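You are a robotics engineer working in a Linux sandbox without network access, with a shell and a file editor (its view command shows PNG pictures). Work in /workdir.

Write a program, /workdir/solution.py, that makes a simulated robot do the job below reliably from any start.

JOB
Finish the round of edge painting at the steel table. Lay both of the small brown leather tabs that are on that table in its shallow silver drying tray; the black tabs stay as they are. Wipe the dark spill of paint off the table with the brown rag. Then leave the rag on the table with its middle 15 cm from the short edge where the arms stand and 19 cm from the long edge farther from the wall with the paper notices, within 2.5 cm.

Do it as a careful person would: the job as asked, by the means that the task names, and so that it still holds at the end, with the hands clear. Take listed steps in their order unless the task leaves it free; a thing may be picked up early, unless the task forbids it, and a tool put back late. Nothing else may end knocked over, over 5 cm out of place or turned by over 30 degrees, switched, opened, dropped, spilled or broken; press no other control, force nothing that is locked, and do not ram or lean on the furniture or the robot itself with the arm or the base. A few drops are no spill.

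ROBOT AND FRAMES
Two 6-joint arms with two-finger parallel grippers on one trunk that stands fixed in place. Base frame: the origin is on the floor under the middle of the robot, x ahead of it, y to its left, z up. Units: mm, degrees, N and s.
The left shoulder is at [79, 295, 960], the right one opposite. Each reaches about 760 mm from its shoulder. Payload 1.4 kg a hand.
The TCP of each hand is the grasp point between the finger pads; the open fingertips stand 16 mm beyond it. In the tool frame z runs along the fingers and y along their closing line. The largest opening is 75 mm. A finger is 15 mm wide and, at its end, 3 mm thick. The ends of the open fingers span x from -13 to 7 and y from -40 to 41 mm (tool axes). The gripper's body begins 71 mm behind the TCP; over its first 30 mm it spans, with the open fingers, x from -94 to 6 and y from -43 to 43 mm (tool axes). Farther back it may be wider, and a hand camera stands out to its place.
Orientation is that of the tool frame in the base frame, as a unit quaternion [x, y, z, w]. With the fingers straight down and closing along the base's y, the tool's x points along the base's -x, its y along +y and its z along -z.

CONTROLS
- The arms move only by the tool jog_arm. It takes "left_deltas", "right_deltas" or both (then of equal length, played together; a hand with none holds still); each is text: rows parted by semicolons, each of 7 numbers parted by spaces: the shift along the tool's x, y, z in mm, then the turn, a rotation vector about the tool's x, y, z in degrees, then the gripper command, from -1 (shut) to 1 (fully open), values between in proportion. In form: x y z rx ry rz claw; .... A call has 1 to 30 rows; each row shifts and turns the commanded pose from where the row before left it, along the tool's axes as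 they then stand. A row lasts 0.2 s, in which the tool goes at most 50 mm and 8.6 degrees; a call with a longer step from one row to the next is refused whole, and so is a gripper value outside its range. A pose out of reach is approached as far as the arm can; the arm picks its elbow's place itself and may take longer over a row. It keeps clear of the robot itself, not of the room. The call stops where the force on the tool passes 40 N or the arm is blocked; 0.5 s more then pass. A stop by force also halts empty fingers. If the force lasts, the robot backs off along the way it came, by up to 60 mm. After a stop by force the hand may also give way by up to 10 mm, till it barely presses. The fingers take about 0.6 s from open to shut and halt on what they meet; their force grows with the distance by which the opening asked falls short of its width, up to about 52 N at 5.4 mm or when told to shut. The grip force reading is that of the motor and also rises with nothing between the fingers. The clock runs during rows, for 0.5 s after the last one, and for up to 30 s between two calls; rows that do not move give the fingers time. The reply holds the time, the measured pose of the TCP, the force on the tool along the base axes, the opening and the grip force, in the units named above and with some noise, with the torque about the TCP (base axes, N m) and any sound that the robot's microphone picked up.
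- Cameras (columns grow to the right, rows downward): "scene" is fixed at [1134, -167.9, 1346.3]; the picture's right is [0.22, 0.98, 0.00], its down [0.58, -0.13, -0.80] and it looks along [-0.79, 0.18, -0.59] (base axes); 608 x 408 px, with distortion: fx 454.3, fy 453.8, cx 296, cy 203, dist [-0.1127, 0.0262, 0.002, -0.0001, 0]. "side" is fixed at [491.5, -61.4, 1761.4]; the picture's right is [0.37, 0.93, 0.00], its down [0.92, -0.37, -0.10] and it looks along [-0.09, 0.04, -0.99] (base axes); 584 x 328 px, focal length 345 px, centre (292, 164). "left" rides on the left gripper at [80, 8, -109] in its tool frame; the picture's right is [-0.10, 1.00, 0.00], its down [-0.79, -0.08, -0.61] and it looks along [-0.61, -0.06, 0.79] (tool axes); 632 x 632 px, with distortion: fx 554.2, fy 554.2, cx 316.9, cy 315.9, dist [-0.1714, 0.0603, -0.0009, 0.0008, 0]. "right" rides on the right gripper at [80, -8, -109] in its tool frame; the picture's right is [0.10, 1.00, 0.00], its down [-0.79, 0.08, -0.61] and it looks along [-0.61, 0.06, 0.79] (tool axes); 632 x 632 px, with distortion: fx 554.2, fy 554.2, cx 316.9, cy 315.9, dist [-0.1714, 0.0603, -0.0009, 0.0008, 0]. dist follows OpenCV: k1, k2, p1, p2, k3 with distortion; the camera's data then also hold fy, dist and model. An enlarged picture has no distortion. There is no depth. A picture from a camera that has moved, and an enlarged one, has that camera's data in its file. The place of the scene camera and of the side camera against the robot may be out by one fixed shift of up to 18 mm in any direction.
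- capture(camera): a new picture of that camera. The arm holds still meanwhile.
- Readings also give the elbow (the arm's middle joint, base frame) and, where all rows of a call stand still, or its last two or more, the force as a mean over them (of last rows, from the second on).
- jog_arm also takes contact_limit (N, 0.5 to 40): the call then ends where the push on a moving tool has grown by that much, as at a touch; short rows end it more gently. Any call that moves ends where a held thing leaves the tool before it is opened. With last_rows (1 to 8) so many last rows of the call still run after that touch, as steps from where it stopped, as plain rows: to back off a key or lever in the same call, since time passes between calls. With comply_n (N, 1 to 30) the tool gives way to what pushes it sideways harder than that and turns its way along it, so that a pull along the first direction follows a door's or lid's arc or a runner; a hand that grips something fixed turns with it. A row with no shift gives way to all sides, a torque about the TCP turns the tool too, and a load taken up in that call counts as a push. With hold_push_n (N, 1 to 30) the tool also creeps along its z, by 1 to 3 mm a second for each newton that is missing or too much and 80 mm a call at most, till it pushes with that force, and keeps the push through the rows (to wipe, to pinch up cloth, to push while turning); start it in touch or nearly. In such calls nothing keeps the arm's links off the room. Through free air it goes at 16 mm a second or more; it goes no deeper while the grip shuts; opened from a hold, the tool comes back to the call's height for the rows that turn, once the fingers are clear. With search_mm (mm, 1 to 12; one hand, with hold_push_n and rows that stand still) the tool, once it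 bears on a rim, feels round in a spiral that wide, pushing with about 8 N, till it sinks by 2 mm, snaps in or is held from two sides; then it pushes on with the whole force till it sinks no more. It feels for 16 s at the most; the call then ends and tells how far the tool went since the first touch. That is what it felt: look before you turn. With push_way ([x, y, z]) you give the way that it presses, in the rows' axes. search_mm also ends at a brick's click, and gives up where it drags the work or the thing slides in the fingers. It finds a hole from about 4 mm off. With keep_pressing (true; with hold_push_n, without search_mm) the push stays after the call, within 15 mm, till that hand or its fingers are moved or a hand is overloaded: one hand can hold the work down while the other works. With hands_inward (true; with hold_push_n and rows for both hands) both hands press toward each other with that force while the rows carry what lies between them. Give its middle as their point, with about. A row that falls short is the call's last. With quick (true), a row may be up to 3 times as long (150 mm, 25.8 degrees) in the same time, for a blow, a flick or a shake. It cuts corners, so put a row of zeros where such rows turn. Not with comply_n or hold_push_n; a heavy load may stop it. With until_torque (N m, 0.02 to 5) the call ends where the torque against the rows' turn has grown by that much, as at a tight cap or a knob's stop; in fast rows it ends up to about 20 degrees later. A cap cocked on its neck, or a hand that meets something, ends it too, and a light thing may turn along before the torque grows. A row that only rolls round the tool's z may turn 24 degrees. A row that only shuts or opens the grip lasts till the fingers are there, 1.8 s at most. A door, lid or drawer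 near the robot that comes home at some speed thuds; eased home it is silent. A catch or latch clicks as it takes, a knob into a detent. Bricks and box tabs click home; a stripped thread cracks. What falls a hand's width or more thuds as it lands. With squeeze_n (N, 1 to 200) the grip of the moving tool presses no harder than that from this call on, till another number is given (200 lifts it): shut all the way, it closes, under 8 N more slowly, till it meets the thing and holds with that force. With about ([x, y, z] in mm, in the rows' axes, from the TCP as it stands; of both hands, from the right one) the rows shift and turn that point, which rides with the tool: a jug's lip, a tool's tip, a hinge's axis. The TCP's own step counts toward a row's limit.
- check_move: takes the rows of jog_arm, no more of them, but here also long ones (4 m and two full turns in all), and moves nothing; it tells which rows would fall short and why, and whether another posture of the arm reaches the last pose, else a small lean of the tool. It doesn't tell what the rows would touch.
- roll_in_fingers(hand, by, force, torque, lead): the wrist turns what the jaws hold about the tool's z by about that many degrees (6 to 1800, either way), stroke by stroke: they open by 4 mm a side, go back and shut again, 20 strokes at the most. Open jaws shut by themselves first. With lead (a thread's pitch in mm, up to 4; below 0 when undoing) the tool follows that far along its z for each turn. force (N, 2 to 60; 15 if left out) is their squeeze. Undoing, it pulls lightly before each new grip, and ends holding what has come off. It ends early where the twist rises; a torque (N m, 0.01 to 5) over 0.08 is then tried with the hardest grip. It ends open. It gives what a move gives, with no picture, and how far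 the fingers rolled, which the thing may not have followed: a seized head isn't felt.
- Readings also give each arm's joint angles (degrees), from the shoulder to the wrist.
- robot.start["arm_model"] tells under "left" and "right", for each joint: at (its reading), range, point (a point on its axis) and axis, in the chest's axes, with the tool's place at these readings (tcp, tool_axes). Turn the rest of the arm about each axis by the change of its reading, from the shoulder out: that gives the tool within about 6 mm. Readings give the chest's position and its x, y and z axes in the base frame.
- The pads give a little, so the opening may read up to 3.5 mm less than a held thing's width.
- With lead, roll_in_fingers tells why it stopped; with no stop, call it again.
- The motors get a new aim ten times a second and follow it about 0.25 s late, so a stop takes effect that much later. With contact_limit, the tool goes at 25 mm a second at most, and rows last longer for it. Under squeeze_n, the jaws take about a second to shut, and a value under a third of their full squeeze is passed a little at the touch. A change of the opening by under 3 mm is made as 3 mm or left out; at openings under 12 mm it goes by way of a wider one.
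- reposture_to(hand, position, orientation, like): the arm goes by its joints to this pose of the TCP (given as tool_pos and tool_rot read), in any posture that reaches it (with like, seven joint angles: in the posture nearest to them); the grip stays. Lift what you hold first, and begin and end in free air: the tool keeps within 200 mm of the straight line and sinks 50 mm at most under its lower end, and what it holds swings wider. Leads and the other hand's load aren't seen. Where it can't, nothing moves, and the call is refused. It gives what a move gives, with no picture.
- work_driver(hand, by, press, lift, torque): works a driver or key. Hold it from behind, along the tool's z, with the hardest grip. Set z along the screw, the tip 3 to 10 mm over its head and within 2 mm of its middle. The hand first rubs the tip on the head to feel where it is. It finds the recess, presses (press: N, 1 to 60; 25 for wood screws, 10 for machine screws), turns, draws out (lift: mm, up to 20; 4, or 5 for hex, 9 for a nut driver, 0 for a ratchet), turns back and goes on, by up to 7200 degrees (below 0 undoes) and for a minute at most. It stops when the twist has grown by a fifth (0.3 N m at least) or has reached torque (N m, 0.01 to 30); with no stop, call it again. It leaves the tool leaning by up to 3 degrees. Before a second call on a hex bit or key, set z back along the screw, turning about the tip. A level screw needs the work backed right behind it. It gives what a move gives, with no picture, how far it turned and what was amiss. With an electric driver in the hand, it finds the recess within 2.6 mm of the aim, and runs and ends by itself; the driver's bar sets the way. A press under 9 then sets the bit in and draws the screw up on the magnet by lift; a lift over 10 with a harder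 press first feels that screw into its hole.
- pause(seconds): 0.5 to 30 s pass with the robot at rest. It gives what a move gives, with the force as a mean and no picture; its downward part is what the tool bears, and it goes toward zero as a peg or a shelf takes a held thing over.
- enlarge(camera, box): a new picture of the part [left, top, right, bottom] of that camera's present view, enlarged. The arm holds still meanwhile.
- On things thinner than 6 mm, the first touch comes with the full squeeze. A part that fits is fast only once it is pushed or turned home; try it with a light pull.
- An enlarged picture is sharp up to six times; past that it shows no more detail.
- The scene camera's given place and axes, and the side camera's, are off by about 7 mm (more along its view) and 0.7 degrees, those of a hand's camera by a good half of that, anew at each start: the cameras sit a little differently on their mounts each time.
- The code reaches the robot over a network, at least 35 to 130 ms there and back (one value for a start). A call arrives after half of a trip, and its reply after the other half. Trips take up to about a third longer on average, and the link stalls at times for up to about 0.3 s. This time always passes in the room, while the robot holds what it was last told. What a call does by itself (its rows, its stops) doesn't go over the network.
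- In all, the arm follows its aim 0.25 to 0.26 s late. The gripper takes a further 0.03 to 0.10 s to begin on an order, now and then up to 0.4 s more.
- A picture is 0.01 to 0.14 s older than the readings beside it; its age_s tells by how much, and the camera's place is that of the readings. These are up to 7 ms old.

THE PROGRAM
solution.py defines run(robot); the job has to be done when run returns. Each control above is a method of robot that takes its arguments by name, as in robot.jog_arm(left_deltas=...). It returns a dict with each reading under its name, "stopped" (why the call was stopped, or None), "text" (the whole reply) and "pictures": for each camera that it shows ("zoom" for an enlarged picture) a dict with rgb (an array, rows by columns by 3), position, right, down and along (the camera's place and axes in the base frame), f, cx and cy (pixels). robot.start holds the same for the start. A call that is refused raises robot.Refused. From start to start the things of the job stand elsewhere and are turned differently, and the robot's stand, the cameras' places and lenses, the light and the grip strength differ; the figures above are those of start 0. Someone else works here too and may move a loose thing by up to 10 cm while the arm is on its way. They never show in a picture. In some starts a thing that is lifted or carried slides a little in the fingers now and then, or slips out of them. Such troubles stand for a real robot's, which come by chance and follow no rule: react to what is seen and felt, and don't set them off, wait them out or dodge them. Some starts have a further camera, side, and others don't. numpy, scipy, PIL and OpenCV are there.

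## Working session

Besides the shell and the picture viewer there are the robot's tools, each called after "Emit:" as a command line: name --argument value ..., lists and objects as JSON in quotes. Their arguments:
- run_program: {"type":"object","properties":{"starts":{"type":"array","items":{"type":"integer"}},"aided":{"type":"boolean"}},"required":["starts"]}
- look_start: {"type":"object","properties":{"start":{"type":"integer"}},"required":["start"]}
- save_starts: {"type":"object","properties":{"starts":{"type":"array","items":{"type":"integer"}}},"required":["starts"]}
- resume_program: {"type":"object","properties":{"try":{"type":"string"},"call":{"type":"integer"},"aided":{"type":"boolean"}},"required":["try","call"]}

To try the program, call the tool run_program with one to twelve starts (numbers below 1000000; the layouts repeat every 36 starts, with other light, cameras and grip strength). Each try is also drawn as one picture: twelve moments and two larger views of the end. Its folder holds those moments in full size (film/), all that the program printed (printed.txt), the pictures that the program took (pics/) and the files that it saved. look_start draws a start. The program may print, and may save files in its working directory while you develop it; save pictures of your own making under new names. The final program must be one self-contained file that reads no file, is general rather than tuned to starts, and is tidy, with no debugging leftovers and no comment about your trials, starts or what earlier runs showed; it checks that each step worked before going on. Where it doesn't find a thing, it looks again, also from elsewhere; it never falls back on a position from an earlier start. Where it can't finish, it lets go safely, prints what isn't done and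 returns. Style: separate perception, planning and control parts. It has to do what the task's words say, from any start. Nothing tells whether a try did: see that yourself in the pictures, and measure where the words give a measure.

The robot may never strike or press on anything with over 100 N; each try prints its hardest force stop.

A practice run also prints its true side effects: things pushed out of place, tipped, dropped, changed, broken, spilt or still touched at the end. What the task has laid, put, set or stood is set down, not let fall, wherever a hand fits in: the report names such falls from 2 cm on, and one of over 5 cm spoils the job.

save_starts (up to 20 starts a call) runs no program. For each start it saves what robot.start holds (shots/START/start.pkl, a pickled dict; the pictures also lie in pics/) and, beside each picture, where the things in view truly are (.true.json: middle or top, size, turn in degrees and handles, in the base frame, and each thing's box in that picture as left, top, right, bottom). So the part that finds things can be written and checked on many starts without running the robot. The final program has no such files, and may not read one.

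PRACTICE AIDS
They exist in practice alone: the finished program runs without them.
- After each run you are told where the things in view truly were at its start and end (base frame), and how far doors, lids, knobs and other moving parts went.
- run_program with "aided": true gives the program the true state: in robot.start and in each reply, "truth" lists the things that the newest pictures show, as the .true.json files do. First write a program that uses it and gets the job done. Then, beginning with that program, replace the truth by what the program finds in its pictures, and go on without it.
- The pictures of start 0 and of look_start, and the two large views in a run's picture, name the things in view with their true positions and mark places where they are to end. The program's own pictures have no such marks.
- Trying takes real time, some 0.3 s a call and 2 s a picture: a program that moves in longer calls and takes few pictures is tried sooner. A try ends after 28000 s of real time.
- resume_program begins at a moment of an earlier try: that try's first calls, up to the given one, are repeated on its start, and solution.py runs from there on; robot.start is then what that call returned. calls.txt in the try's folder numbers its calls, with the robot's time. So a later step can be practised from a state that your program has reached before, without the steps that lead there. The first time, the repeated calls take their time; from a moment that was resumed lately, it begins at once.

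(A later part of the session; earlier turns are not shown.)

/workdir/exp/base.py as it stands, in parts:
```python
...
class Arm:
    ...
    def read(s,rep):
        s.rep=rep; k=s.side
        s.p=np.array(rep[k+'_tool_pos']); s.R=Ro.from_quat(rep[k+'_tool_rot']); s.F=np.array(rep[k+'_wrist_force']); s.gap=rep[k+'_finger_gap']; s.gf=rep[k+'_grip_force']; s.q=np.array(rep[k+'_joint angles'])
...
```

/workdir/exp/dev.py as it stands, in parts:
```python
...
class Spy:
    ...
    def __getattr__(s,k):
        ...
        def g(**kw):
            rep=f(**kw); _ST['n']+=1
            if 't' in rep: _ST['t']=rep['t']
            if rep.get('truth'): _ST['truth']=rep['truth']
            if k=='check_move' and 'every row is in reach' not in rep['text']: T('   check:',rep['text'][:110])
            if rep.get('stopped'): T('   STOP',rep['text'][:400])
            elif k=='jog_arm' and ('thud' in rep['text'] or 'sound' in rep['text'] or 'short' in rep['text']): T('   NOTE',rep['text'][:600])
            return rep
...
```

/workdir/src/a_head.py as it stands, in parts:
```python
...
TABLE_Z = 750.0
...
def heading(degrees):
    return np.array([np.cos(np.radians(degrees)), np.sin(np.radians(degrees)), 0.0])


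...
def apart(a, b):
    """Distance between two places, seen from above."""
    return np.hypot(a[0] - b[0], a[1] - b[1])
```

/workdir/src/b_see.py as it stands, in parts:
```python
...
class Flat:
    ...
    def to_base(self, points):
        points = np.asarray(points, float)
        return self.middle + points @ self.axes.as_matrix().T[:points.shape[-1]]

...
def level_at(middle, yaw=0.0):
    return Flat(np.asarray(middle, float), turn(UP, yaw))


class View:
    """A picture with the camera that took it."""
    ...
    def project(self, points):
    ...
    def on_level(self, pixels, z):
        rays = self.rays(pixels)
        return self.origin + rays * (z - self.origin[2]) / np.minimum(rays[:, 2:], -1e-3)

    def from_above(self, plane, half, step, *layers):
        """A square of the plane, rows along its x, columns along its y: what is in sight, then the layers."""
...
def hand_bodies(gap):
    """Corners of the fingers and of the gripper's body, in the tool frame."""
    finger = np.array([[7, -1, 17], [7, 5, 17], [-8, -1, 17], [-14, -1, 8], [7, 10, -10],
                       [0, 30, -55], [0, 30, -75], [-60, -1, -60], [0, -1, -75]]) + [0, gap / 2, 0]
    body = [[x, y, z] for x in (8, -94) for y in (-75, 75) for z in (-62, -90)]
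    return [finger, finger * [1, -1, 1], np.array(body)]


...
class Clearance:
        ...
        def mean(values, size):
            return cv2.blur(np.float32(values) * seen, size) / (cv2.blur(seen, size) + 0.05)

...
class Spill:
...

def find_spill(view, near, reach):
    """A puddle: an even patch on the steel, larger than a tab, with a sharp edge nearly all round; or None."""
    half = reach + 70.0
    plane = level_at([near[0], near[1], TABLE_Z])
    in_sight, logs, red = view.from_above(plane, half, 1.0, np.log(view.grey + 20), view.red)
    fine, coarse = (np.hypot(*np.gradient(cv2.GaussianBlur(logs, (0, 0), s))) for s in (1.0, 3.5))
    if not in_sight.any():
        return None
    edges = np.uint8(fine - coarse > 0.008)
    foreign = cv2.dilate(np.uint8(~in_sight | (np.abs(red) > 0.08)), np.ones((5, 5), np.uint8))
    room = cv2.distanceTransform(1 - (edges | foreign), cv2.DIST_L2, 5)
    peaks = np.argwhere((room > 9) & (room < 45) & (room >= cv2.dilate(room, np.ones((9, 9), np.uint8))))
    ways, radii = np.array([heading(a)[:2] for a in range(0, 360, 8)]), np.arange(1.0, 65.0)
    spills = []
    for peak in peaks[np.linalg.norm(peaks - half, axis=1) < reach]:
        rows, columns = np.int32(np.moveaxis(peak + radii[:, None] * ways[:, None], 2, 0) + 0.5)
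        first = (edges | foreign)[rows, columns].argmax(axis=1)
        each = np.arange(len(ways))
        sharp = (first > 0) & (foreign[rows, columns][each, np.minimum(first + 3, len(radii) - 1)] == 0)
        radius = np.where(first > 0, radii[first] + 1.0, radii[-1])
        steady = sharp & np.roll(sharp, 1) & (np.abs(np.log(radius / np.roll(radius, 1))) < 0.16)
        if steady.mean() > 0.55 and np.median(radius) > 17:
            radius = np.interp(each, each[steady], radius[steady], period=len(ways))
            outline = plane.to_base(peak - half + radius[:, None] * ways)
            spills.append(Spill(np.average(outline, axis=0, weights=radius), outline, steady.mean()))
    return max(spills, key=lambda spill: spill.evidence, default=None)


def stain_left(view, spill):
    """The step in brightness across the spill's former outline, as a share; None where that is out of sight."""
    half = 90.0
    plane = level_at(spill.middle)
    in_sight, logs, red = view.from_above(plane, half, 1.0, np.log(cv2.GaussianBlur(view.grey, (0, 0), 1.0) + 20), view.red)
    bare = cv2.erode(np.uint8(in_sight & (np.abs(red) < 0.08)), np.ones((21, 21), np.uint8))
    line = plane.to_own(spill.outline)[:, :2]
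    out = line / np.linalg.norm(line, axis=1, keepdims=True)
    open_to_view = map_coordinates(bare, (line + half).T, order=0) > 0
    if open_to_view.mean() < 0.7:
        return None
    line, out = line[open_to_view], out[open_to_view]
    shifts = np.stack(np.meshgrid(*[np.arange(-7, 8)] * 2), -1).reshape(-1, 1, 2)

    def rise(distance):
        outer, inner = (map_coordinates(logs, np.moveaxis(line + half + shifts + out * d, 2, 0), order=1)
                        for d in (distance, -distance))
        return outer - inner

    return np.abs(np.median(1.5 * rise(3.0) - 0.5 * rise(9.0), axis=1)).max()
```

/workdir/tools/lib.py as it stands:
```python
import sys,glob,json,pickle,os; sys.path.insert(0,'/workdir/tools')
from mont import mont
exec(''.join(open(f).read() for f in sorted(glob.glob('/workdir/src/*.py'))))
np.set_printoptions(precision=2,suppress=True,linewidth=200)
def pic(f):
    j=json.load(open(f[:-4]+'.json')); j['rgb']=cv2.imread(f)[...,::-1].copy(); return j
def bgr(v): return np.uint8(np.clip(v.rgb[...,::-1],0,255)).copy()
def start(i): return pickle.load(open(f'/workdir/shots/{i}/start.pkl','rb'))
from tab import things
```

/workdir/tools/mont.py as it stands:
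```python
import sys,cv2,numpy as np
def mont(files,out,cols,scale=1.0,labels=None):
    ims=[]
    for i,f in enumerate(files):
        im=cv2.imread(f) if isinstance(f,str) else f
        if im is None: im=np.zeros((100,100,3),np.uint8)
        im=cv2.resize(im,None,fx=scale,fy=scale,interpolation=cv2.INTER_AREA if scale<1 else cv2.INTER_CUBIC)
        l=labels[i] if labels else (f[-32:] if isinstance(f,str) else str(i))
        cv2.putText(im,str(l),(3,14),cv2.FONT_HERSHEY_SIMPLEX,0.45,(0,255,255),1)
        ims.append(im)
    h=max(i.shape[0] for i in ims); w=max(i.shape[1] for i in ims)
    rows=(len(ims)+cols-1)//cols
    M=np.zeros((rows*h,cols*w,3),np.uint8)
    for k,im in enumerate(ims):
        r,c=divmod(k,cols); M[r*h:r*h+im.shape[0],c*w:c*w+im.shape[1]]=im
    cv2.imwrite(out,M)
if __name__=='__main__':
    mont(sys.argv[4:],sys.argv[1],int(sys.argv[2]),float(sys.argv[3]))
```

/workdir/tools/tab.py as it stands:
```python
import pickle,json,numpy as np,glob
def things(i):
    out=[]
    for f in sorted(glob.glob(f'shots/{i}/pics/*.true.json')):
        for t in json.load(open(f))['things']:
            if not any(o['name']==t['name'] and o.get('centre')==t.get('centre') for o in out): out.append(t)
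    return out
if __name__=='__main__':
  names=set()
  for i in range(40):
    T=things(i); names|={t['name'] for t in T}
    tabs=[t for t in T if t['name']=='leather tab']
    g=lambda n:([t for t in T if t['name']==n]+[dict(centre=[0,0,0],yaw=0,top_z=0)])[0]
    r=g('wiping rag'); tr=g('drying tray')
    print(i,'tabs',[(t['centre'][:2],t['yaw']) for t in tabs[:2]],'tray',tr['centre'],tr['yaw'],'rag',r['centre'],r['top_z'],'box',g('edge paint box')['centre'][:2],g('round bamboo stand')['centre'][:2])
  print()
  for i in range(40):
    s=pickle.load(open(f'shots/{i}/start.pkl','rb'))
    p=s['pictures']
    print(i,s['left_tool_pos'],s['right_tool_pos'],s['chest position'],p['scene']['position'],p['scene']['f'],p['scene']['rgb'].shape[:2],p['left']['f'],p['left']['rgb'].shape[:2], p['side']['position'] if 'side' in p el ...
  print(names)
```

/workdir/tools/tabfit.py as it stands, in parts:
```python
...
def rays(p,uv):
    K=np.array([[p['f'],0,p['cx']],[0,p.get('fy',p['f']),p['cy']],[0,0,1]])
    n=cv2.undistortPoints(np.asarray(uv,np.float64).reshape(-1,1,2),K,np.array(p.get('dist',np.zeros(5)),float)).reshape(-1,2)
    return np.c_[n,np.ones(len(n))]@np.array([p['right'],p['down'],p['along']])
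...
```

```bash
cd /workdir && cut -c1-200 runs/015_start0/trace.txt | head -110
```

```text
[  2    2.2] find_tray -> Flat([ 609. -255.  766.] yaw 0 tilt [0. 0.])
[  5    8.5] travel right tip [ 566.1 -258.3  824. ] lag [1.8 0.4 8. ] gap 44.9 lean 19
[  6    8.5] measure_camera_offset -> [-5.  -2.4  1.4]
[  7    8.5] find_tray -> Flat([ 602.3 -242.3  766. ] yaw -6 tilt [0. 0.])
[  7    8.5] tabs_in_tray [] box [ 397.4 -191.4  808. ]
[ 10   13.1] travel right tip [354.5 -27.3 933.6] lag [ 2.7 -0.8  1.7] gap 75.1 lean 0
[ 13   15.1] travel right tip [409.8   6.  841.9] lag [-0.1  2.5  5.6] gap 75.1 lean 1
[ 15   15.1] fit_tab -> Flat([409.6   0.8 754.1] yaw -25 tilt [-1.1 -2.6])
[ 15   15.1] plan_pinch -> Pinch(yaw 0 spot [0. 0.] gap 26.0 m 3.5 lean 0.0)
[ 15   15.1] plan_pinch -> Pinch(yaw 90 spot [ 0.2 -0. ] gap 40.5 m 2.0 lean 0.0)
[ 19   18.4] fit_tab -> Flat([409.7  -0.6 755.8] yaw -25 tilt [-0.8 -2.7])
[ 19   18.4] plan_pinch -> Pinch(yaw 0 spot [-2.  -1.2] gap 23.5 m 0.2 lean 0.0)
[ 25   23.5] fit_tab -> Flat([409.8  -2.9 755.6] yaw -25 tilt [-0.8 -2.7])
[ 25   23.5] miss [0.8 2.1] h 11.9
[ 35   33.3] fit_tab -> Flat([409.8  -2.9 755.3] yaw -25 tilt [-0.8 -2.7])
[ 35   33.3] miss [2.9 3. ] h 15.1
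[ 45   43.1] fit_tab -> Flat([410.   -3.1 755.5] yaw -25 tilt [-0.8 -2.7])
[ 45   43.1] miss [0.7 0.2] h 9.3
[ 52   51.7] touch_down right tip [408.   -2.8 752.1] lag [ 2.4  2.  14.4] gap 23.5 lean 3
[ 54   56.3] set_gap right tip [405.8  -5.  751.6] lag [ 0.2 -0.3 17.9] gap 14.8 lean 3
[ 56   58.9] pick_up tip [402.4  -9.1 789.2] lag [-2.1 -1.3 -8.8] gap 14.8 lean 2
[ 57   58.9]    check: right hand would fall short: row 4, 5, 8 (row 4: joint 4 at its end (1 is at the shoulder); short by 3.0 mm an
[ 58   58.9]    check: right hand would fall short: row 8 (row 8: the arm can't take that pose from this posture; short by 22.0 mm an
[ 60   63.7] carry_over tip [ 563.5 -238.   803.6] lag [0.8 0.2 5.5] gap 14.8 lean 13
[ 61   63.7] find_tray -> Flat([ 607.2 -241.3  766. ] yaw 0 tilt [0. 0.])
[ 70   76.0] touch_down right tip [ 566.6 -237.5  755.1] lag [ 3.9  0.7 15.6] gap 14.8 lean 13
[ 71   78.4] set_gap right tip [ 565.8 -237.4  756. ] lag [ 3.1  0.8 16.5] gap 23.8 lean 13
[ 73   81.4] let_go right tip [ 548.9 -240.   829. ] lag [ -1.   -0.3 -10.3] gap 23.8 lean 11
[ 74   81.4] find_tray -> Flat([ 605. -241.  766.] yaw 0 tilt [0. 0.])
[ 75   81.4] tabs_in_tray [array([-47.1,   4.3, -14. ])] box [ 379.4 -163.1  808. ]
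[ 76   81.4]    check: right hand would fall short: row 3, 4 (row 3: joint 4 at its end (1 is at the shoulder); short by 23.0 mm and 
[ 78   87.2] travel right tip [367.2 -38.5 920.6] lag [ 1.4 -1.6 -6.3] gap 75.1 lean 5
[ 81   89.0] travel right tip [390.2 -70.7 838.2] lag [-0.5  0.1  2. ] gap 75.1 lean 0
[ 83   89.0] fit_tab -> Flat([392.1 -75.6 753.9] yaw 88 tilt [-1.3 -1.7])
[ 83   89.0] plan_pinch -> Pinch(yaw 0 spot [6.  1.5] gap 23.0 m 0.7 lean 0.0)
[ 83   89.0] plan_pinch -> Pinch(yaw 270 spot [ 0. -0.] gap 41.0 m 2.0 lean 0.0)
[ 87   91.4] fit_tab -> Flat([392.4 -77.1 754.1] yaw 88 tilt [-1.3 -1.9])
[ 87   91.4] plan_pinch -> Pinch(yaw 270 spot [ 0. -0.] gap 41.0 m 2.0 lean 0.0)
[ 97  101.3] fit_tab -> Flat([391.7 -79.  753.6] yaw 88 tilt [-1.3 -1.9])
[ 97  101.3] miss [1.1 2.5] h 12.6
[105  108.7] fit_tab -> Flat([391.8 -79.  753.5] yaw 88 tilt [-1.3 -1.9])
[105  108.7] miss [0.4 0.1] h 13.5
[113  118.5] touch_down right tip [393.8 -79.5 750.3] lag [ 3.8  1.6 14.3] gap 42.6 lean 3
[115  123.1] set_gap right tip [394.1 -79.7 750. ] lag [ 4.   1.3 18. ] gap 30.7 lean 3
[117  125.7] pick_up tip [385.8 -84.9 789.7] lag [-2.4 -1.6 -8.2] gap 30.4 lean 2
[118  125.7]    check: right hand would fall short: row 3, 5, 6, 7, 8 (row 3: the arm can't take that pose from this posture; short b
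[119  125.7]    check: right hand would fall short: row 6, 7, 8 (row 6: the arm can't take that pose from this posture; short by 12.0
[120  125.7]    check: right hand would fall short: row 7, 8 (row 7: the arm can't take that pose from this posture; short by 9.0 mm 
[122  131.1] carry_over tip [ 608.1 -242.8  799.7] lag [ 3.  -1.7  1.7] gap 30.4 lean 18
[123  131.1] find_tray -> Flat([ 610.  -241.8  766. ] yaw 3 tilt [0. 0.])
[132  143.4] touch_down right tip [ 607.5 -242.1  756.8] lag [ 2.4 -1.  13.5] gap 30.4 lean 18
[133  145.4] set_gap right tip [ 609.1 -242.3  757. ] lag [ 3.9 -1.1 13.6] gap 39.4 lean 19
[135  148.2] let_go right tip [ 592.7 -244.5  830.4] lag [ 0.4 -2.  -9.3] gap 39.4 lean 17
[136  148.2] find_tray -> Flat([ 607. -239.  766.] yaw 0 tilt [0. 0.])
[137  148.2] tabs_in_tray [array([-12.5,  -0.5, -14. ]), array([-48.5,   6. , -14. ])] box [ 385.8 -166.4  808. ]
[139  154.8] find_rag -> Rag([426.3 147.9 762. ] 21220 True)
[141  157.4] travel left tip [386.6 254.3 932.8] lag [-1.4  1.1  0.9] gap 75.1 lean 0
[143  157.4] measure_camera_offset -> [ 1.6  2.3 -3.5]
[143  157.4] find_spill -> None
[145  159.3] travel left tip [340.3 280.9 931.4] lag [-0.9 -1.5 -0.5] gap 75.1 lean 0
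[146  159.3] find_spill -> None
[147  159.3]    check: left hand would fall short: row 2, 3 (row 2: joint 4 at its end (1 is at the shoulder); short by 11.0 mm and 0
[149  161.4] travel left tip [460.4 282.1 929.7] lag [-2.2 -0.4  2.8] gap 75.1 lean 6
[150  161.4] find_spill -> None
[152  163.7] travel left tip [346.4 156.1 929.8] lag [ 1.2 -1.2 -2.1] gap 75.1 lean 0
[153  163.7] find_spill -> Spill([444.6 250.  750. ] ev 0.73)
[155  165.9] travel left tip [431.4 250.9 860.8] lag [-3.1  0.9  3.3] gap 75.1 lean 0
[156  165.9] find_spill -> None
[157  165.9]    check: left hand would fall short: row 2, 3 (row 2: joint 4 at its end (1 is at the shoulder); short by 35.0 mm and 5
[159  168.0] travel left tip [466.8 160.5 931.1] lag [1.  1.6 4.2] gap 75.1 lean 7
[160  168.0] find_spill -> None
[162  170.9] travel left tip [343.5 405.9 929.1] lag [-0.1 -0.5 -2.8] gap 75.1 lean 0
[163  170.9] find_spill -> None
[164  170.9]    check: left hand would fall short: row 2, 3 (row 2: joint 4 at its end (1 is at the shoulder); short by 28.0 mm and 1
[166  173.0] travel left tip [461.7 405.4 929.8] lag [-2.6 -0.1  2.9] gap 75.1 lean 6
[167  173.0] find_spill -> None
[168  173.0]    check: left hand would fall short: row 1, 2, 3 (row 1: joint 4 at its end (1 is at the shoulder); short by 52.0 mm an
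[169  173.0]    check: left hand would fall short: row 1, 2, 3 (row 1: joint 4 at its end (1 is at the shoulder); short by 25.0 mm an
[170  173.0]    check: left hand would fall short: row 2, 3 (row 2: joint 4 at its end (1 is at the shoulder); short by 69.0 mm and 6
[172  175.5] travel left tip [565.8 283.7 914.8] lag [-1.2  0.6  3.8] gap 75.1 lean 18
[173  175.5] find_spill -> None
[175  178.7] travel left tip [351.   27.2 936.9] lag [-0.8  0.8  5. ] gap 75.1 lean 0
[176  178.7] find_spill -> Spill([320.   27.3 750. ] ev 0.58)
[178  181.2] travel left tip [308.   27.  853.5] lag [-1.8 -0.5 -4. ] gap 75.1 lean 1
[179  181.2] find_spill -> None
[180  181.2]    check: left hand would fall short: row 2, 3, 4 (row 2: joint 4 at its end (1 is at the shoulder); short by 74.0 mm an
[181  181.2]    check: left hand would fall short: row 2, 3, 4 (row 2: joint 4 at its end (1 is at the shoulder); short by 32.0 mm an
[182  181.2]    check: left hand would fall short: row 3, 4 (row 3: joint 4 at its end (1 is at the shoulder); short by 88.0 mm and 5
[183  181.2]    check: left hand would fall short: row 3, 4 (row 3: the arm can't take that pose from this posture; short by 16.0 mm 
[185  184.5] travel left tip [553.4 168.3 904.2] lag [-1.   0.   3.8] gap 75.1 lean 24
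[186  184.5] find_spill -> None
[187  184.5]    check: left hand would fall short: row 1, 2, 3 (row 1: joint 4 at its end (1 is at the shoulder); short by 11.0 mm an
[188  184.5]    check: left hand would fall short: row 2, 3 (row 2: joint 4 at its end (1 is at the shoulder); short by 55.0 mm and 8
[190  186.9] travel left tip [455.4  41.9 923.9] lag [-1.2  0.6  4. ] gap 75.1 lean 12
[191  186.9] find_spill -> None
[192  186.9]    check: left hand would fall short: row 2, 3, 4, 5 (row 2: joint 4 at its end (1 is at the shoulder); short by 59.0 mm
[193  186.9]    check: left hand would fall short: row 3, 4, 5 (row 3: joint 4 at its end (1 is at the shoulder); short by 89.0 mm an
[194  186.9]    check: left hand would fall short: row 3, 4, 5 (row 3: joint 4 at its end (1 is at the shoulder); short by 4.0 mm and
[196  190.6] travel left tip [566.9 401.6 912.6] lag [-2.  -0.2  1.6] gap 75.1 lean 19
[197  190.6] find_spill -> None
[198  190.6]    check: left hand would fall short: row 1, 2, 3, 4, 5 (row 1: the arm can't take that pose from this posture; short by
[199  190.6]    check: left hand would fall short: row 1, 2, 3, 4, 5 (row 1: the arm can't take that pose from this posture; short by
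[200  190.6]    check: left hand would fall short: row 2, 3, 4, 5 (row 2: the arm can't take that pose from this posture; short by 59
[201  190.6]    check: left hand would fall short: row 3, 4, 5 (row 3: the arm can't take that pose from this posture; short by 54.0 
[202  190.6]    check: left hand would fall short: row 3, 4 (row 3: the arm can't take that pose from this posture; short by 21.0 mm 
[204  194.3] travel left tip [545.   55.7 892.7] lag [-3.5  0.   4.5] gap 75.1 lean 30
[205  194.3] find_spill -> None
[206  194.3]    check: left hand would fall short: row 2, 3, 4 (row 2: joint 4 at its end (1 is at the shoulder); short by 42.0 mm an
[207  194.3]    check: left hand would fall short: row 3, 4 (row 3: joint 4 at its end (1 is at the shoulder); short by 52.0 mm and 8
[209  197.3] travel left tip [334.2 -80.1 924.6] lag [-1.4 -1.3  4.7] gap 75.1 lean 13
```

```bash
cd /workdir && cut -c1-200 runs/015_start5/trace.txt | grep -v "check:" | head -100
```

```text
[  2    2.2] find_tray -> Flat([ 613. -237.  766.] yaw 0 tilt [0. 0.])
[  5    8.4] travel right tip [ 570.7 -241.   822.6] lag [2.2 1.3 6.5] gap 44.9 lean 19
[  6    8.4] measure_camera_offset -> [-1.9  0.   1.5]
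[  7    8.4] find_tray -> Flat([ 612.4 -247.   766. ] yaw -3 tilt [0. 0.])
[  7    8.4] tabs_in_tray [] box [ 392.3 -156.1  808. ]
[ 10   12.8] travel right tip [351.4 -25.4 933.7] lag [-0.4  1.   1.8] gap 75.0 lean 1
[ 14   14.8] travel right tip [429.1   7.6 839.1] lag [2.2 2.6 3.4] gap 75.0 lean 6
[ 16   14.8] fit_tab -> Flat([427.4   6.6 756.7] yaw 88 tilt [-4.4 -2.5])
[ 16   14.8] plan_pinch -> Pinch(yaw 0 spot [0. 0.] gap 26.0 m 3.5 lean 0.0)
[ 16   14.8] plan_pinch -> Pinch(yaw 270 spot [ 1. -0.] gap 39.0 m 1.2 lean 0.0)
[ 20   17.6] fit_tab -> Flat([421.9   7.4 757.3] yaw 89 tilt [-4. -3.])
[ 20   17.6] plan_pinch -> Pinch(yaw 0 spot [0. 0.] gap 26.0 m 3.5 lean 0.0)
[ 30   27.4] fit_tab -> Flat([419.3   4.7 756.6] yaw 88 tilt [-4. -3.])
[ 30   27.4] miss [3.5 3.5] h 14.2
[ 40   37.0] fit_tab -> Flat([419.    4.2 757.4] yaw 88 tilt [-4. -3.])
[ 40   37.0] miss [1.9 1.5] h 7.0
[ 50   46.7] fit_tab -> Flat([419.6   4.6 756.8] yaw 88 tilt [-4. -3.])
[ 50   46.7] miss [1.8 2.4] h 17.4
[ 60   56.4] fit_tab -> Flat([419.6   4.7 756.8] yaw 88 tilt [-4. -3.])
[ 60   56.4] miss [1.6 2.9] h 16.2
[ 70   66.1] fit_tab -> Flat([419.3   4.3 756.8] yaw 88 tilt [-4. -3.])
[ 70   66.1] miss [2.1 1.4] h 13.9
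[ 70   66.1] pick_up TROUBLE the fingers did not get over the tab
[ 72   68.9] let_go right tip [409.4  -6.  833. ] lag [ 1.9  1.2 -6. ] gap 25.8 lean 4
[ 73   68.9] find_tray -> Flat([ 611. -247.  766.] yaw 0 tilt [0. 0.])
[ 74   68.9] tabs_in_tray [] box [ 395.2 -165.4  808. ]
[ 77   73.9] travel right tip [384.5 -29.  924.1] lag [ 1.4  1.4 -2.8] gap 75.0 lean 6
[ 81   76.0] travel right tip [428.4   5.3 840.3] lag [-2.   1.   4.6] gap 75.0 lean 6
[ 83   76.0] fit_tab -> Flat([427.8   6.2 756.7] yaw 88 tilt [-4.3 -2.3])
[ 83   76.0] plan_pinch -> Pinch(yaw 0 spot [0. 0.] gap 26.0 m 3.5 lean 0.0)
[ 83   76.0] plan_pinch -> Pinch(yaw 270 spot [ 1. -0.] gap 39.0 m 1.2 lean 0.0)
[ 87   78.9] fit_tab -> Flat([421.    7.4 756.7] yaw 89 tilt [-3.8 -2.9])
[ 87   78.9] plan_pinch -> Pinch(yaw 0 spot [0. 0.] gap 26.0 m 3.5 lean 0.0)
[ 97   88.7] fit_tab -> Flat([419.3   4.5 756.9] yaw 88 tilt [-3.8 -2.9])
[ 97   88.7] miss [1.1 2.1] h 11.1
[107   98.3] fit_tab -> Flat([419.3   4.4 757. ] yaw 88 tilt [-3.8 -2.9])
[107   98.3] miss [0.9 0.5] h 12.6
[115  108.0] touch_down right tip [419.1   3.4 753.2] lag [-1.   1.9 15.5] gap 26.0 lean 5
[117  112.4] set_gap right tip [421.    4.7 753.1] lag [ 0.5  3.  19.4] gap 14.7 lean 5
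[119  114.8] pick_up tip [414.7  -1.2 787.1] lag [-1.3  0.5 -9.2] gap 14.7 lean 4
[123  119.3]    STOP t: 119.3
left_tool_pos: [248.6, 422.4, 967.6]
left_tool_rot: [-0.002, 1.0, 0.004, -0.003]
left_wrist_force: [0.2, -0.1, -0.6]
left_wrist_torque: [0.03, -0.06, 0.03]
left_finger_gap: 75.0
left_grip_force: 0.0
left_joint angles: [-27.5, -1.9, 0.0, 109.3, 72.6, 90.5, -27.3]
left_elbow: [69.8, 305.1, 1224.0]
right_tool_pos: [527.8, -184.9, 808.7]
right_tool_rot: [-0.23, 0.97, 0.003, 0.084]
right_wrist
[123  119.3] carry_over TROUBLE the right arm was stopped in row 16 (right hand): the held thing left the tool; the commanded pose is now the measured one
[124  120.5] let_go right tip [ 520.3 -187.   834.8] lag [ 1.1 -0.  -4.4] gap 0.0 lean 10
[125  120.5] find_tray -> Flat([ 611. -245.  766.] yaw 0 tilt [0. 0.])
[126  120.5] tabs_in_tray [] box [ 395.6 -164.7  808. ]
[129  125.7] travel right tip [ 473.7 -196.5  917.8] lag [-0.4  1.5 -9.1] gap 74.8 lean 5
[134  127.8] travel right tip [ 527.2 -157.8  837.9] lag [-2.4 -2.3  3.6] gap 74.8 lean 12
[136  127.8] fit_tab -> Flat([ 532.9 -146.7  761.7] yaw 24 tilt [ -4.7 -14.2])
[136  127.8] plan_pinch -> Pinch(yaw 0 spot [-2.  -0.8] gap 21.5 m 1.4 lean 0.0)
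[136  127.8] plan_pinch -> Pinch(yaw 90 spot [0. 0.] gap 38.0 m -1.5 lean 0.0)
[136  127.8] plan_pinch -> Pinch(yaw 270 spot [ 0. -0.] gap 38.0 m -1.5 lean 0.0)
[140  129.9] fit_tab -> Flat([ 531.7 -148.6  758.6] yaw 24 tilt [ -4.8 -13.9])
[140  129.9] plan_pinch -> Pinch(yaw 0 spot [-2.  -0.5] gap 21.0 m 1.0 lean 0.0)
[150  140.2] fit_tab -> Flat([ 527.8 -150.6  758.1] yaw 24 tilt [ -4.8 -13.9])
[150  140.2] miss [1.9 0. ] h 8.2
[156  147.6] touch_down right tip [ 528.5 -150.1  755.1] lag [ 1.5 -0.2 12.5] gap 21.2 lean 15
[158  150.9] set_gap right tip [ 529.5 -150.3  754.1] lag [ 2.2 -1.3 15.4] gap 14.7 lean 15
[160  153.3] pick_up tip [ 519.6 -165.2  788.6] lag [-2.1 -1.1 -9.9] gap 14.9 lean 14
[164  156.0] carry_over tip [ 572.3 -242.8  800.2] lag [1.1 2.1 2.1] gap 14.9 lean 13
[165  156.0] find_tray -> Flat([ 612. -246.  766.] yaw 0 tilt [0. 0.])
[175  169.3] touch_down right tip [ 574.5 -243.5  755.8] lag [ 3.3  1.4 15.9] gap 14.7 lean 13
[176  171.3] set_gap right tip [ 575.4 -242.6  755.9] lag [ 4.1  2.3 16. ] gap 23.7 lean 13
[178  174.2] let_go right tip [ 557.1 -245.7  831.2] lag [-1.2  0.5 -8.1] gap 23.7 lean 11
[179  174.2] find_tray -> Flat([ 613. -247.  766.] yaw 0 tilt [0. 0.])
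[180  174.2] tabs_in_tray [array([-41.5,  -7.7, -14. ])] box [ 395.4 -165.1  808. ]
[183  179.7] travel right tip [ 476.7 -164.   917. ] lag [-1.1  0.5 -9.9] gap 75.0 lean 5
[187  181.1] travel right tip [ 465.9 -160.7  921.2] lag [ 0.5 -1.8 -5.7] gap 75.0 lean 5
[190  183.3] travel right tip [390.3 -67.6 841. ] lag [-0.1 -1.6  4.8] gap 75.0 lean 1
[192  183.3] fit_tab -> Flat([372.4 -65.9 752.2] yaw -107 tilt [-4.  -1.8])
[192  183.3] plan_pinch -> Pinch(yaw 90 spot [0. 0.] gap 41.0 m -2.0 lean 0.0)
[192  183.3] plan_pinch -> Pinch(yaw 180 spot [0.  1.5] gap 23.0 m 1.9 lean 0.0)
[196  186.4] fit_tab -> Flat([367.6 -64.  755.4] yaw -107 tilt [-4.2 -2.6])
[196  186.4] plan_pinch -> Pinch(yaw 180 spot [0.  1.5] gap 23.0 m 0.9 lean 0.0)
[200  189.1] fit_tab -> Flat([365.2 -66.4 755.1] yaw -107 tilt [-4.2 -2.6])
[200  189.1] miss [3.9 2.1] h 14.3
[208  196.4] fit_tab -> Flat([365.1 -66.8 755.4] yaw -107 tilt [-4.2 -2.6])
[208  196.4] miss [0.3 0.7] h 11.6
[216  206.1] touch_down right tip [366.6 -68.  751.4] lag [ 2.3  2.5 16.5] gap 24.1 lean 6
[218  210.5] set_gap right tip [365.5 -67.8 750.8] lag [ 1.1  2.5 19.9] gap 14.7 lean 5
[220  213.1] pick_up tip [358.3 -76.  789.3] lag [-1.2 -2.6 -6.5] gap 14.7 lean 4
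[226  215.3]    STOP t: 215.3
left_tool_pos: [248.7, 422.3, 967.5]
left_tool_rot: [-0.002, 1.0, 0.004, -0.002]
left_wrist_force: [-0.3, 0.6, 0.0]
left_wrist_torque: [-0.01, 0.01, 0.0]
left_finger_gap: 75.0
left_grip_force: 0.0
left_joint angles: [-27.5, -1.9, 0.0, 109.3, 72.6, 90.4, -27.3]
left_elbow: [69.8, 305.1, 1224.0]
```

```bash
cd /workdir && sed -i "s/T('   STOP',rep\['text'\]\[:400\])/T('   STOP',rep['stopped'][:70],rep['right_tool_pos'],[l for l in rep['text'].split(chr(10)) if 'sound' in l or 'hear' in l])/" exp/dev.py; grep '^\[' runs/015_start5/trace.txt | cut -c1-180 | grep -v "check:" | sed -n 82,125p; ls runs/015_start5/pics/*.png | sed -n 55,100p | xargs -n1 basename | tr '\n' ' '; ls runs/015_start0/pics/*left.png | xargs -n1 basename | tr '\n' ' '
```

```text
[226  215.3] carry_over TROUBLE the right arm was stopped in row 6 (right hand): the held thing left the tool; the commanded pose is now the measured one
[227  216.5] let_go right tip [425.3 -47.4 834.7] lag [-1.2 -1.8 -4.5] gap 0.0 lean 9
[228  216.5] find_tray -> Flat([ 611. -247.  766.] yaw 0 tilt [0. 0.])
[229  216.5] tabs_in_tray [array([-39.6,  -7.8, -14. ])] box [ 408.  -175.1  808. ]
[232  221.6] travel right tip [385.5 -73.1 919.9] lag [-2.  -0.3 -7. ] gap 75.0 lean 5
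[235  223.3] travel right tip [413.2 -30.8 837.3] lag [ 4.2 -1.1  1. ] gap 75.0 lean 1
[237  223.3] fit_tab -> Flat([397.3 -30.7 753.1] yaw 61 tilt [-3.3 -2.3])
[237  223.3] plan_pinch -> Pinch(yaw 0 spot [-6.   0.8] gap 24.5 m 2.8 lean 0.0)
[237  223.3] plan_pinch -> Pinch(yaw 270 spot [ 0. -0.] gap 41.0 m 2.0 lean 0.0)
[241  225.4] fit_tab -> Flat([394.5 -29.6 755.6] yaw 61 tilt [-4.2 -2.7])
[241  225.4] plan_pinch -> Pinch(yaw 0 spot [2. 1.] gap 24.0 m 2.7 lean 0.0)
[247  230.8] fit_tab -> Flat([391.9 -32.6 754.9] yaw 61 tilt [-4.2 -2.7])
[247  230.8] miss [3.9 1.2] h 12.0
[257  240.5] fit_tab -> Flat([392.4 -32.5 755.5] yaw 61 tilt [-4.2 -2.7])
[257  240.5] miss [1.2 0.4] h 14.2
[265  250.2] touch_down right tip [392.8 -30.6 751.8] lag [-0.6 -0.3 12.4] gap 23.9 lean 5
[267  254.5] set_gap right tip [393.  -30.2 751.5] lag [-0.6 -0.1 16.1] gap 14.9 lean 5
[269  257.1] pick_up tip [386.5 -36.4 792.3] lag [-2.1 -3.  -7.3] gap 14.9 lean 4
[275  261.7]    STOP t: 261.7
[275  261.7] carry_over TROUBLE the right arm was stopped in row 16 (right hand): the held thing left the tool; the commanded pose is now the measured one
[276  262.9] let_go right tip [ 550.5 -200.5  837.3] lag [ 1.  -0.7 -2.6] gap 0.0 lean 19
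[277  262.9] find_tray -> Flat([ 611. -247.  766.] yaw 0 tilt [0. 0.])
[278  262.9] tabs_in_tray [array([-39.5,  -7.7, -14. ])] box [ 395.7 -164.1  808. ]
[281  267.2] travel right tip [ 518.4 -204.   927. ] lag [13.   4.8  0. ] gap 74.5 lean 10
[286  269.3] travel right tip [ 542.4 -174.3  842.5] lag [ 2.  -2.4  8.2] gap 74.5 lean 12
[288  269.3] fit_tab -> None
[293  272.9] travel right tip [ 539.3 -173.6  829.5] lag [-1.3 -1.  -4.7] gap 74.5 lean 11
[298  276.4] travel right tip [ 466.3 -158.3  922.3] lag [ 0.9  0.7 -4.6] gap 74.5 lean 5
[303  278.6] travel right tip [ 536.3 -169.   839.8] lag [-1.6  0.1  5.5] gap 74.5 lean 12
[305  278.6] fit_tab -> None
[309  282.1] travel right tip [ 545.8 -167.3  838.2] lag [-1.  -0.1  2.5] gap 74.5 lean 6
[313  284.9] travel right tip [ 462.7 -283.   926. ] lag [ 0.3 -0.4 -0.9] gap 74.5 lean 6
[320  287.4] travel right tip [ 554.  -165.9  906. ] lag [-0.3  2.2  5.6] gap 74.5 lean 24
[326  289.6] travel right tip [ 565.6 -282.6  913.1] lag [-1.5  0.5  2.1] gap 74.5 lean 18
[329  292.3] travel right tip [ 345.9 -155.4  927.9] lag [ 0.7  1.9 -4. ] gap 74.5 lean 0
[332  294.3] travel right tip [ 342.  -282.9  930. ] lag [ 0.8 -0.4 -1.9] gap 74.5 lean 0
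[337  297.2] travel right tip [455.  -42.5 918.4] lag [-1.5 -1.2 -1.5] gap 74.5 lean 12
[342  299.5] travel right tip [ 530.9 -161.9  838.1] lag [0.7 1.2 3.8] gap 74.5 lean 13
[344  299.5] fit_tab -> None
[348  303.1] travel right tip [ 540.  -160.6  840.3] lag [0.9 0.6 4.6] gap 74.5 lean 7
[356  305.8] travel right tip [550.1 -54.6 887.6] lag [ 1.6  1.  -0.5] gap 74.5 lean 30
[360  309.2] travel right tip [ 465.7 -405.4  927.1] lag [1.3 0.  0.2] gap 74.5 lean 7
[366  311.2] travel right tip [ 568.6 -402.7  917.8] lag [-0.3 -0.9  6.7] gap 74.5 lean 19
[369  315.0] travel right tip [352.2 -25.6 933.2] lag [0.3 0.8 1.3] gap 74.5 lean 1
1109_right.png 110_right.png 1113_right.png 1119_right.png 111_zoom.png 1122_right.png 1125_right.png 1132_right.png 1137_right.png 1144_right.png 1146_scene.png 1149_left.png 1150_left.png 1153_left.png 1156_left.png 1160_left.png 1163_left.png 1166_left.png 1170_left.png 1173_left.png 1177_left.png 1183_left.png 1190_left.png 1193_left.png 1196_left.png 1201_left.png 1205_left.png 1211_left.png 1220_left.png 1225_left.png 122_right.png 1232_left.png 123_zoom.png 1240_left.png 1247_left.png 1250_left.png 1255_left.png 1257_scene.png 1258_side.png 1261_left.png 1262_scene.png 1265_left.png 1268_left.png 1295_left.png 1298_scene.png 1299_side.png 000_left.png 164_left.png 165_left.png 168_left.png 172_left.png 176_left.png 179_left.png 183_left.png 186_left.png 191_left.png 197_left.png 200_left.png 203_left.png 211_left.png 216_left.png 222_left.png 231_left.png 236_left.png 243_left.png 250_left.png 254_left.png 259_left.png 265_left.png 268_left.png 299_left.png 
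```

```bash
cd /workdir && python3 tools/mont.py view/m.png 3 0.6 $(ls runs/015_start0/pics/*left.png | sed -n '3p;4p;6p;7p') $(ls runs/015_start5/pics/*left.png | sed -n '3p;4p')
```

```text
(no output)
```

View /workdir/view/m.png

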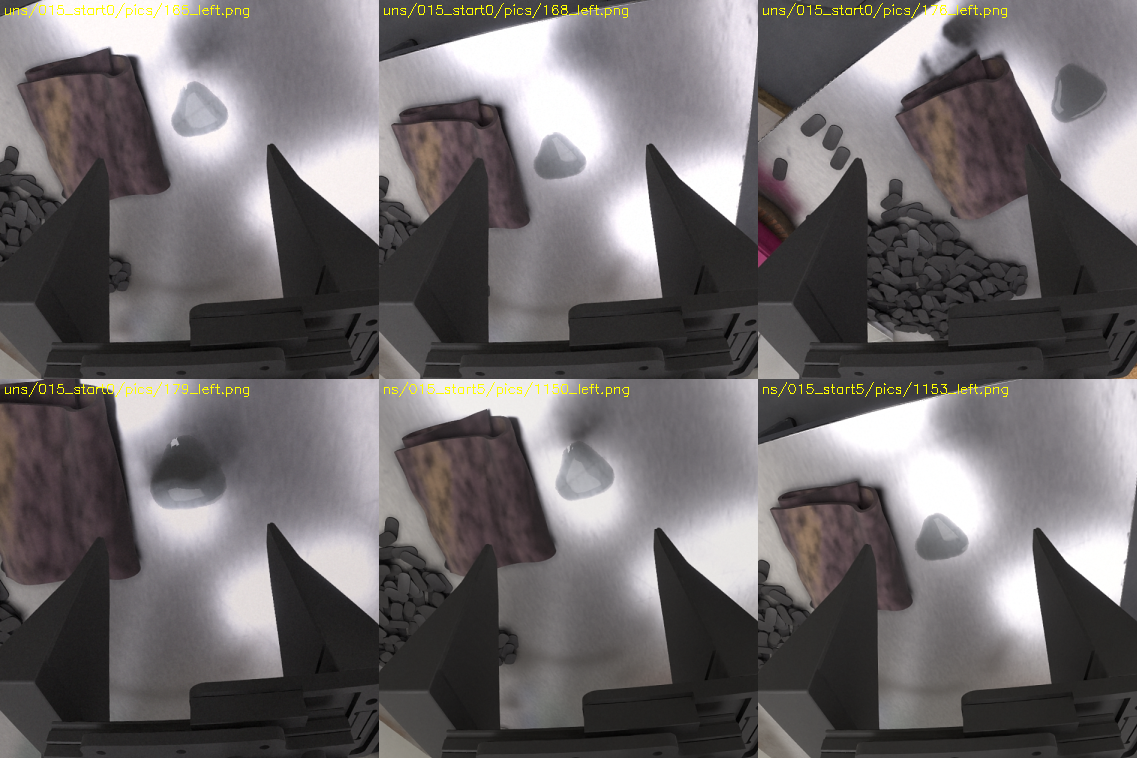

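```bash
cd /workdir && cat >> tools/lib.py <<'E'

_s0=start(0)
def _mount(side):
    p=_s0['pictures'][side]; R=Rotation.from_quat(_s0[side+'_tool_rot']); C=Rotation.from_matrix(np.array([p['right'],p['down'],p['along']]).T)
    return R.inv().apply(np.array(p['position'])-_s0[side+'_tool_pos']),R.inv()*C
def hand_pose(p,side):
    t,M=_mount(side); R=Rotation.from_matrix(np.array([p['right'],p['down'],p['along']]).T)*M.inv()
    return np.array(p['position'])-R.apply(t),R
def hview(f,gap=75,off=(0,0,0)):
    side='left' if 'left' in os.path.basename(f) else 'right'; p=pic(f); pos,R=hand_pose(p,side)
    return View(p,R.apply(off),None,[pos+R.apply(b) for b in hand_bodies(gap)])
def num(f): return int(os.path.basename(f).split('_')[0])
def pics(run,kind): return sorted(glob.glob(f'runs/{run}/pics/*_{kind}.png'),key=num)
def tabletop(i):
    t=[t for t in things(i) if t['name']=='drying tray'][0]; return np.array(t['centre'])-[600,-245,758]
E
python3 - <<'E'
p='/workdir/src/b_see.py'; s=open(p).read()
a=s.index('def find_spill'); b=s.index('def stain_left')
s=s[:a]+'''def find_spill(view, near, reach):
    """A puddle: a sharp, rounded outline on the bare steel, larger than a tab, darker within; or None."""
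    half = reach + 70.0
    plane = level_at([near[0], near[1], TABLE_Z])
    in_sight, logs, red = view.from_above(plane, half, 1.0, np.log(view.grey + 20), view.red)
    fine, coarse = (np.hypot(*np.gradient(cv2.GaussianBlur(logs, (0, 0), s))) for s in (1.0, 3.0))
    foreign = cv2.morphologyEx(np.uint8(~in_sight | (np.abs(red) > 0.08)), cv2.MORPH_OPEN, np.ones((5, 5), np.uint8))
    foreign = cv2.dilate(foreign, np.ones((13, 13), np.uint8)) > 0
    spills = []
    for sharpness in (0.004, 0.008, 0.016):
        edges = np.uint8((fine - coarse > sharpness) & ~foreign)
        joined = cv2.morphologyEx(edges, cv2.MORPH_CLOSE, np.ones((4, 4), np.uint8))
        for contour in cv2.findContours(joined, cv2.RETR_EXTERNAL, cv2.CHAIN_APPROX_NONE)[0]:
            centre, sides, _ = cv2.minAreaRect(contour)
            if min(sides) < 34 or max(sides) > 110 or np.linalg.norm(np.subtract(centre, half)) > reach:
                continue
            hull = cv2.drawContours(np.zeros_like(edges), [cv2.convexHull(contour)], 0, 1, -1)
            middle = np.argwhere(hull).mean(axis=0)
            line = cv2.findContours(hull, cv2.RETR_EXTERNAL, cv2.CHAIN_APPROX_NONE)[0][0][:, 0, ::-1]
            out = (line - middle) / np.linalg.norm(line - middle, axis=1, keepdims=True)
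            line = line - out
            far_in, inner, outer, far_out = (map_coordinates(logs, (line + d * out).T, order=1) for d in (-7, -2.5, 2.5, 7))
            rimmed = outer - inner > 0.03 + np.abs(far_out - outer) * 0.7
            calm = np.mean([map_coordinates(np.uint8(fine - coarse < 0.016), (line + d * out).T, order=0) for d in range(4, 12)])
            spills.append(Spill(plane.to_base(middle - half), plane.to_base(line - half), rimmed.mean() - 3 * (1 - calm)))
    return max(spills, key=lambda spill: spill.evidence, default=None)


'''+s[b:]
open(p,'w').write(s)
E
cat > /tmp/t2.py <<'E'
exec(open('tools/lib.py').read())
S=[(f,np.array([446,247,750.])+tabletop(i)) for i in range(40) for f in [f'shots/{i}/pics/000_left.png']]
for r in('015_start0','015_start5'): S+=[(f,np.array([446,247,750.])) for f in pics(r,'left')[2:-5]]
hit=[];fal=[]
for f,sp in S:
    v=hview(f); px=np.int32(v.project(sp+np.array([heading(a)*32 for a in range(0,360,45)])))
    vis=all(0<=x<v.size[0] and 0<=y<v.size[1] and v.free[y,x] for x,y in px)
    spot=v.on_level([[v.centre[0],v.centre[1]*0.5]],750)[0]
    s=find_spill(v,spot,200)
    ok=s is not None and apart(s.middle,sp)<45
    if vis and apart(spot,sp)<190: hit.append((round(s.evidence,2) if ok else -9,f))
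    if s is not None and not ok: fal.append((round(s.evidence,2),f))
print(len(hit),[h[0] for h in sorted(hit)]); print(sorted(hit)[:8]); print(sorted(fal)[::-1][:8])
E
python3 /tmp/t2.py | sed 's/np.float64//g'; python3 tools/mont.py view/m.png 4 0.5 $(python3 -c "
import glob,os
L=sorted(glob.glob('runs/015_start5/pics/*.png'),key=lambda f:int(os.path.basename(f).split('_')[0]))
L=[f for f in L if 280<int(os.path.basename(f).split('_')[0])<345]
print(' '.join(L[:8]))")
```

```text
32 [(0.54), (0.59), (0.68), (0.73), (0.75), (0.8), (0.84), (0.84), (0.85), (0.86), (0.87), (0.87), (0.89), (0.91), (0.95), (0.95), (0.97), (0.98), (0.99), (0.99), (0.99), (0.99), (0.99), (0.99), (0.99), (1.0), (1.0), (1.0), (1.0), (1.0), (1.0), (1.0)]
[((0.54), 'shots/27/pics/000_left.png'), ((0.59), 'runs/015_start5/pics/1150_left.png'), ((0.68), 'runs/015_start5/pics/1166_left.png'), ((0.73), 'shots/14/pics/000_left.png'), ((0.75), 'runs/015_start0/pics/165_left.png'), ((0.8), 'shots/30/pics/000_left.png'), ((0.84), 'shots/2/pics/000_left.png'), ((0.84), 'shots/26/pics/000_left.png')]
[((0.79), 'shots/33/pics/000_left.png'), ((0.77), 'shots/1/pics/000_left.png'), ((0.73), 'shots/9/pics/000_left.png'), ((0.73), 'shots/12/pics/000_left.png'), ((0.72), 'shots/8/pics/000_left.png'), ((0.72), 'shots/34/pics/000_left.png'), ((0.71), 'shots/35/pics/000_left.png'), ((0.7), 'shots/4/pics/000_left.png')]
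```

View /workdir/view/m.png

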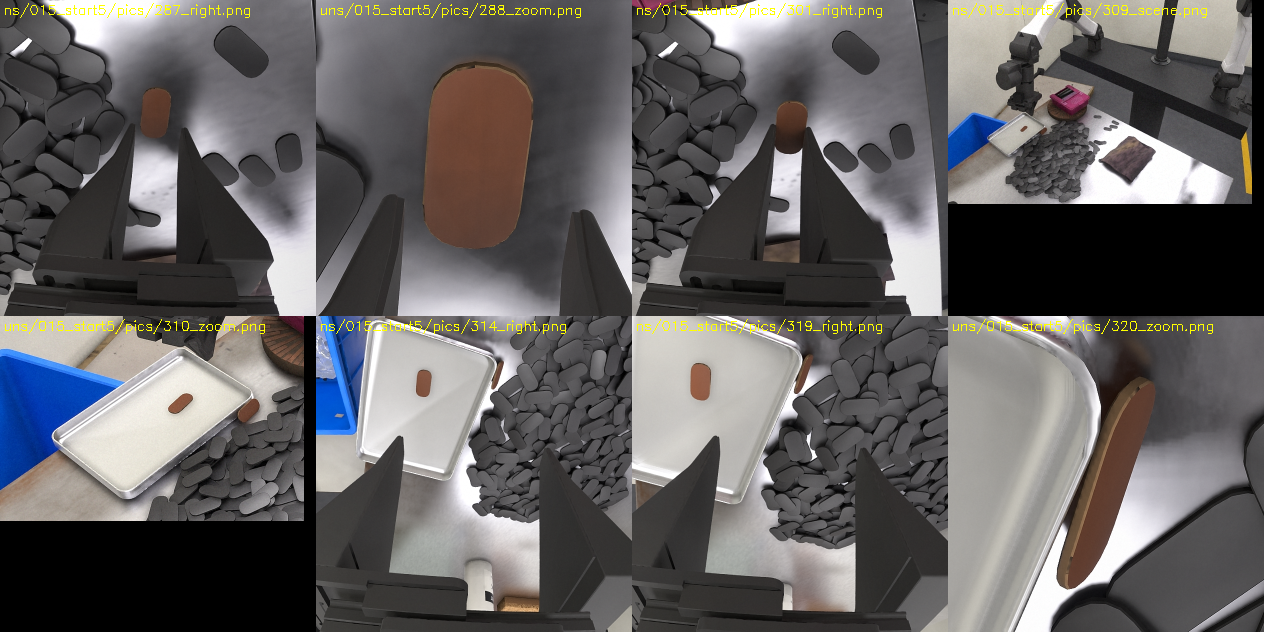

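```bash
cd /workdir && cat > /tmp/t3.py <<'E'
exec(open('tools/lib.py').read())
F=['shots/27/pics/000_left.png','runs/015_start5/pics/1150_left.png','runs/015_start5/pics/1166_left.png','shots/14/pics/000_left.png','shots/33/pics/000_left.png','shots/1/pics/000_left.png','shots/9/pics/000_left.png','shots/12/pics/000_left.png']
ims=[];lab=[]
for f in F:
    v=hview(f); spot=v.on_level([[v.centre[0],v.centre[1]*0.5]],750)[0]; s=find_spill(v,spot,200); im=bgr(v)
    for p in np.int32(v.project(s.outline))[::4]: cv2.circle(im,tuple(p),0,(0,0,255),1)
    c=np.clip(np.int32(v.project(s.middle)),100,v.size-100); ims.append(im[c[1]-100:c[1]+100,c[0]-100:c[0]+100]); lab.append(f'{s.evidence:.2f}')
mont(ims,'view/m.png',4,1.4,lab)
E
python3 /tmp/t3.py
```

```text
(no output)
```

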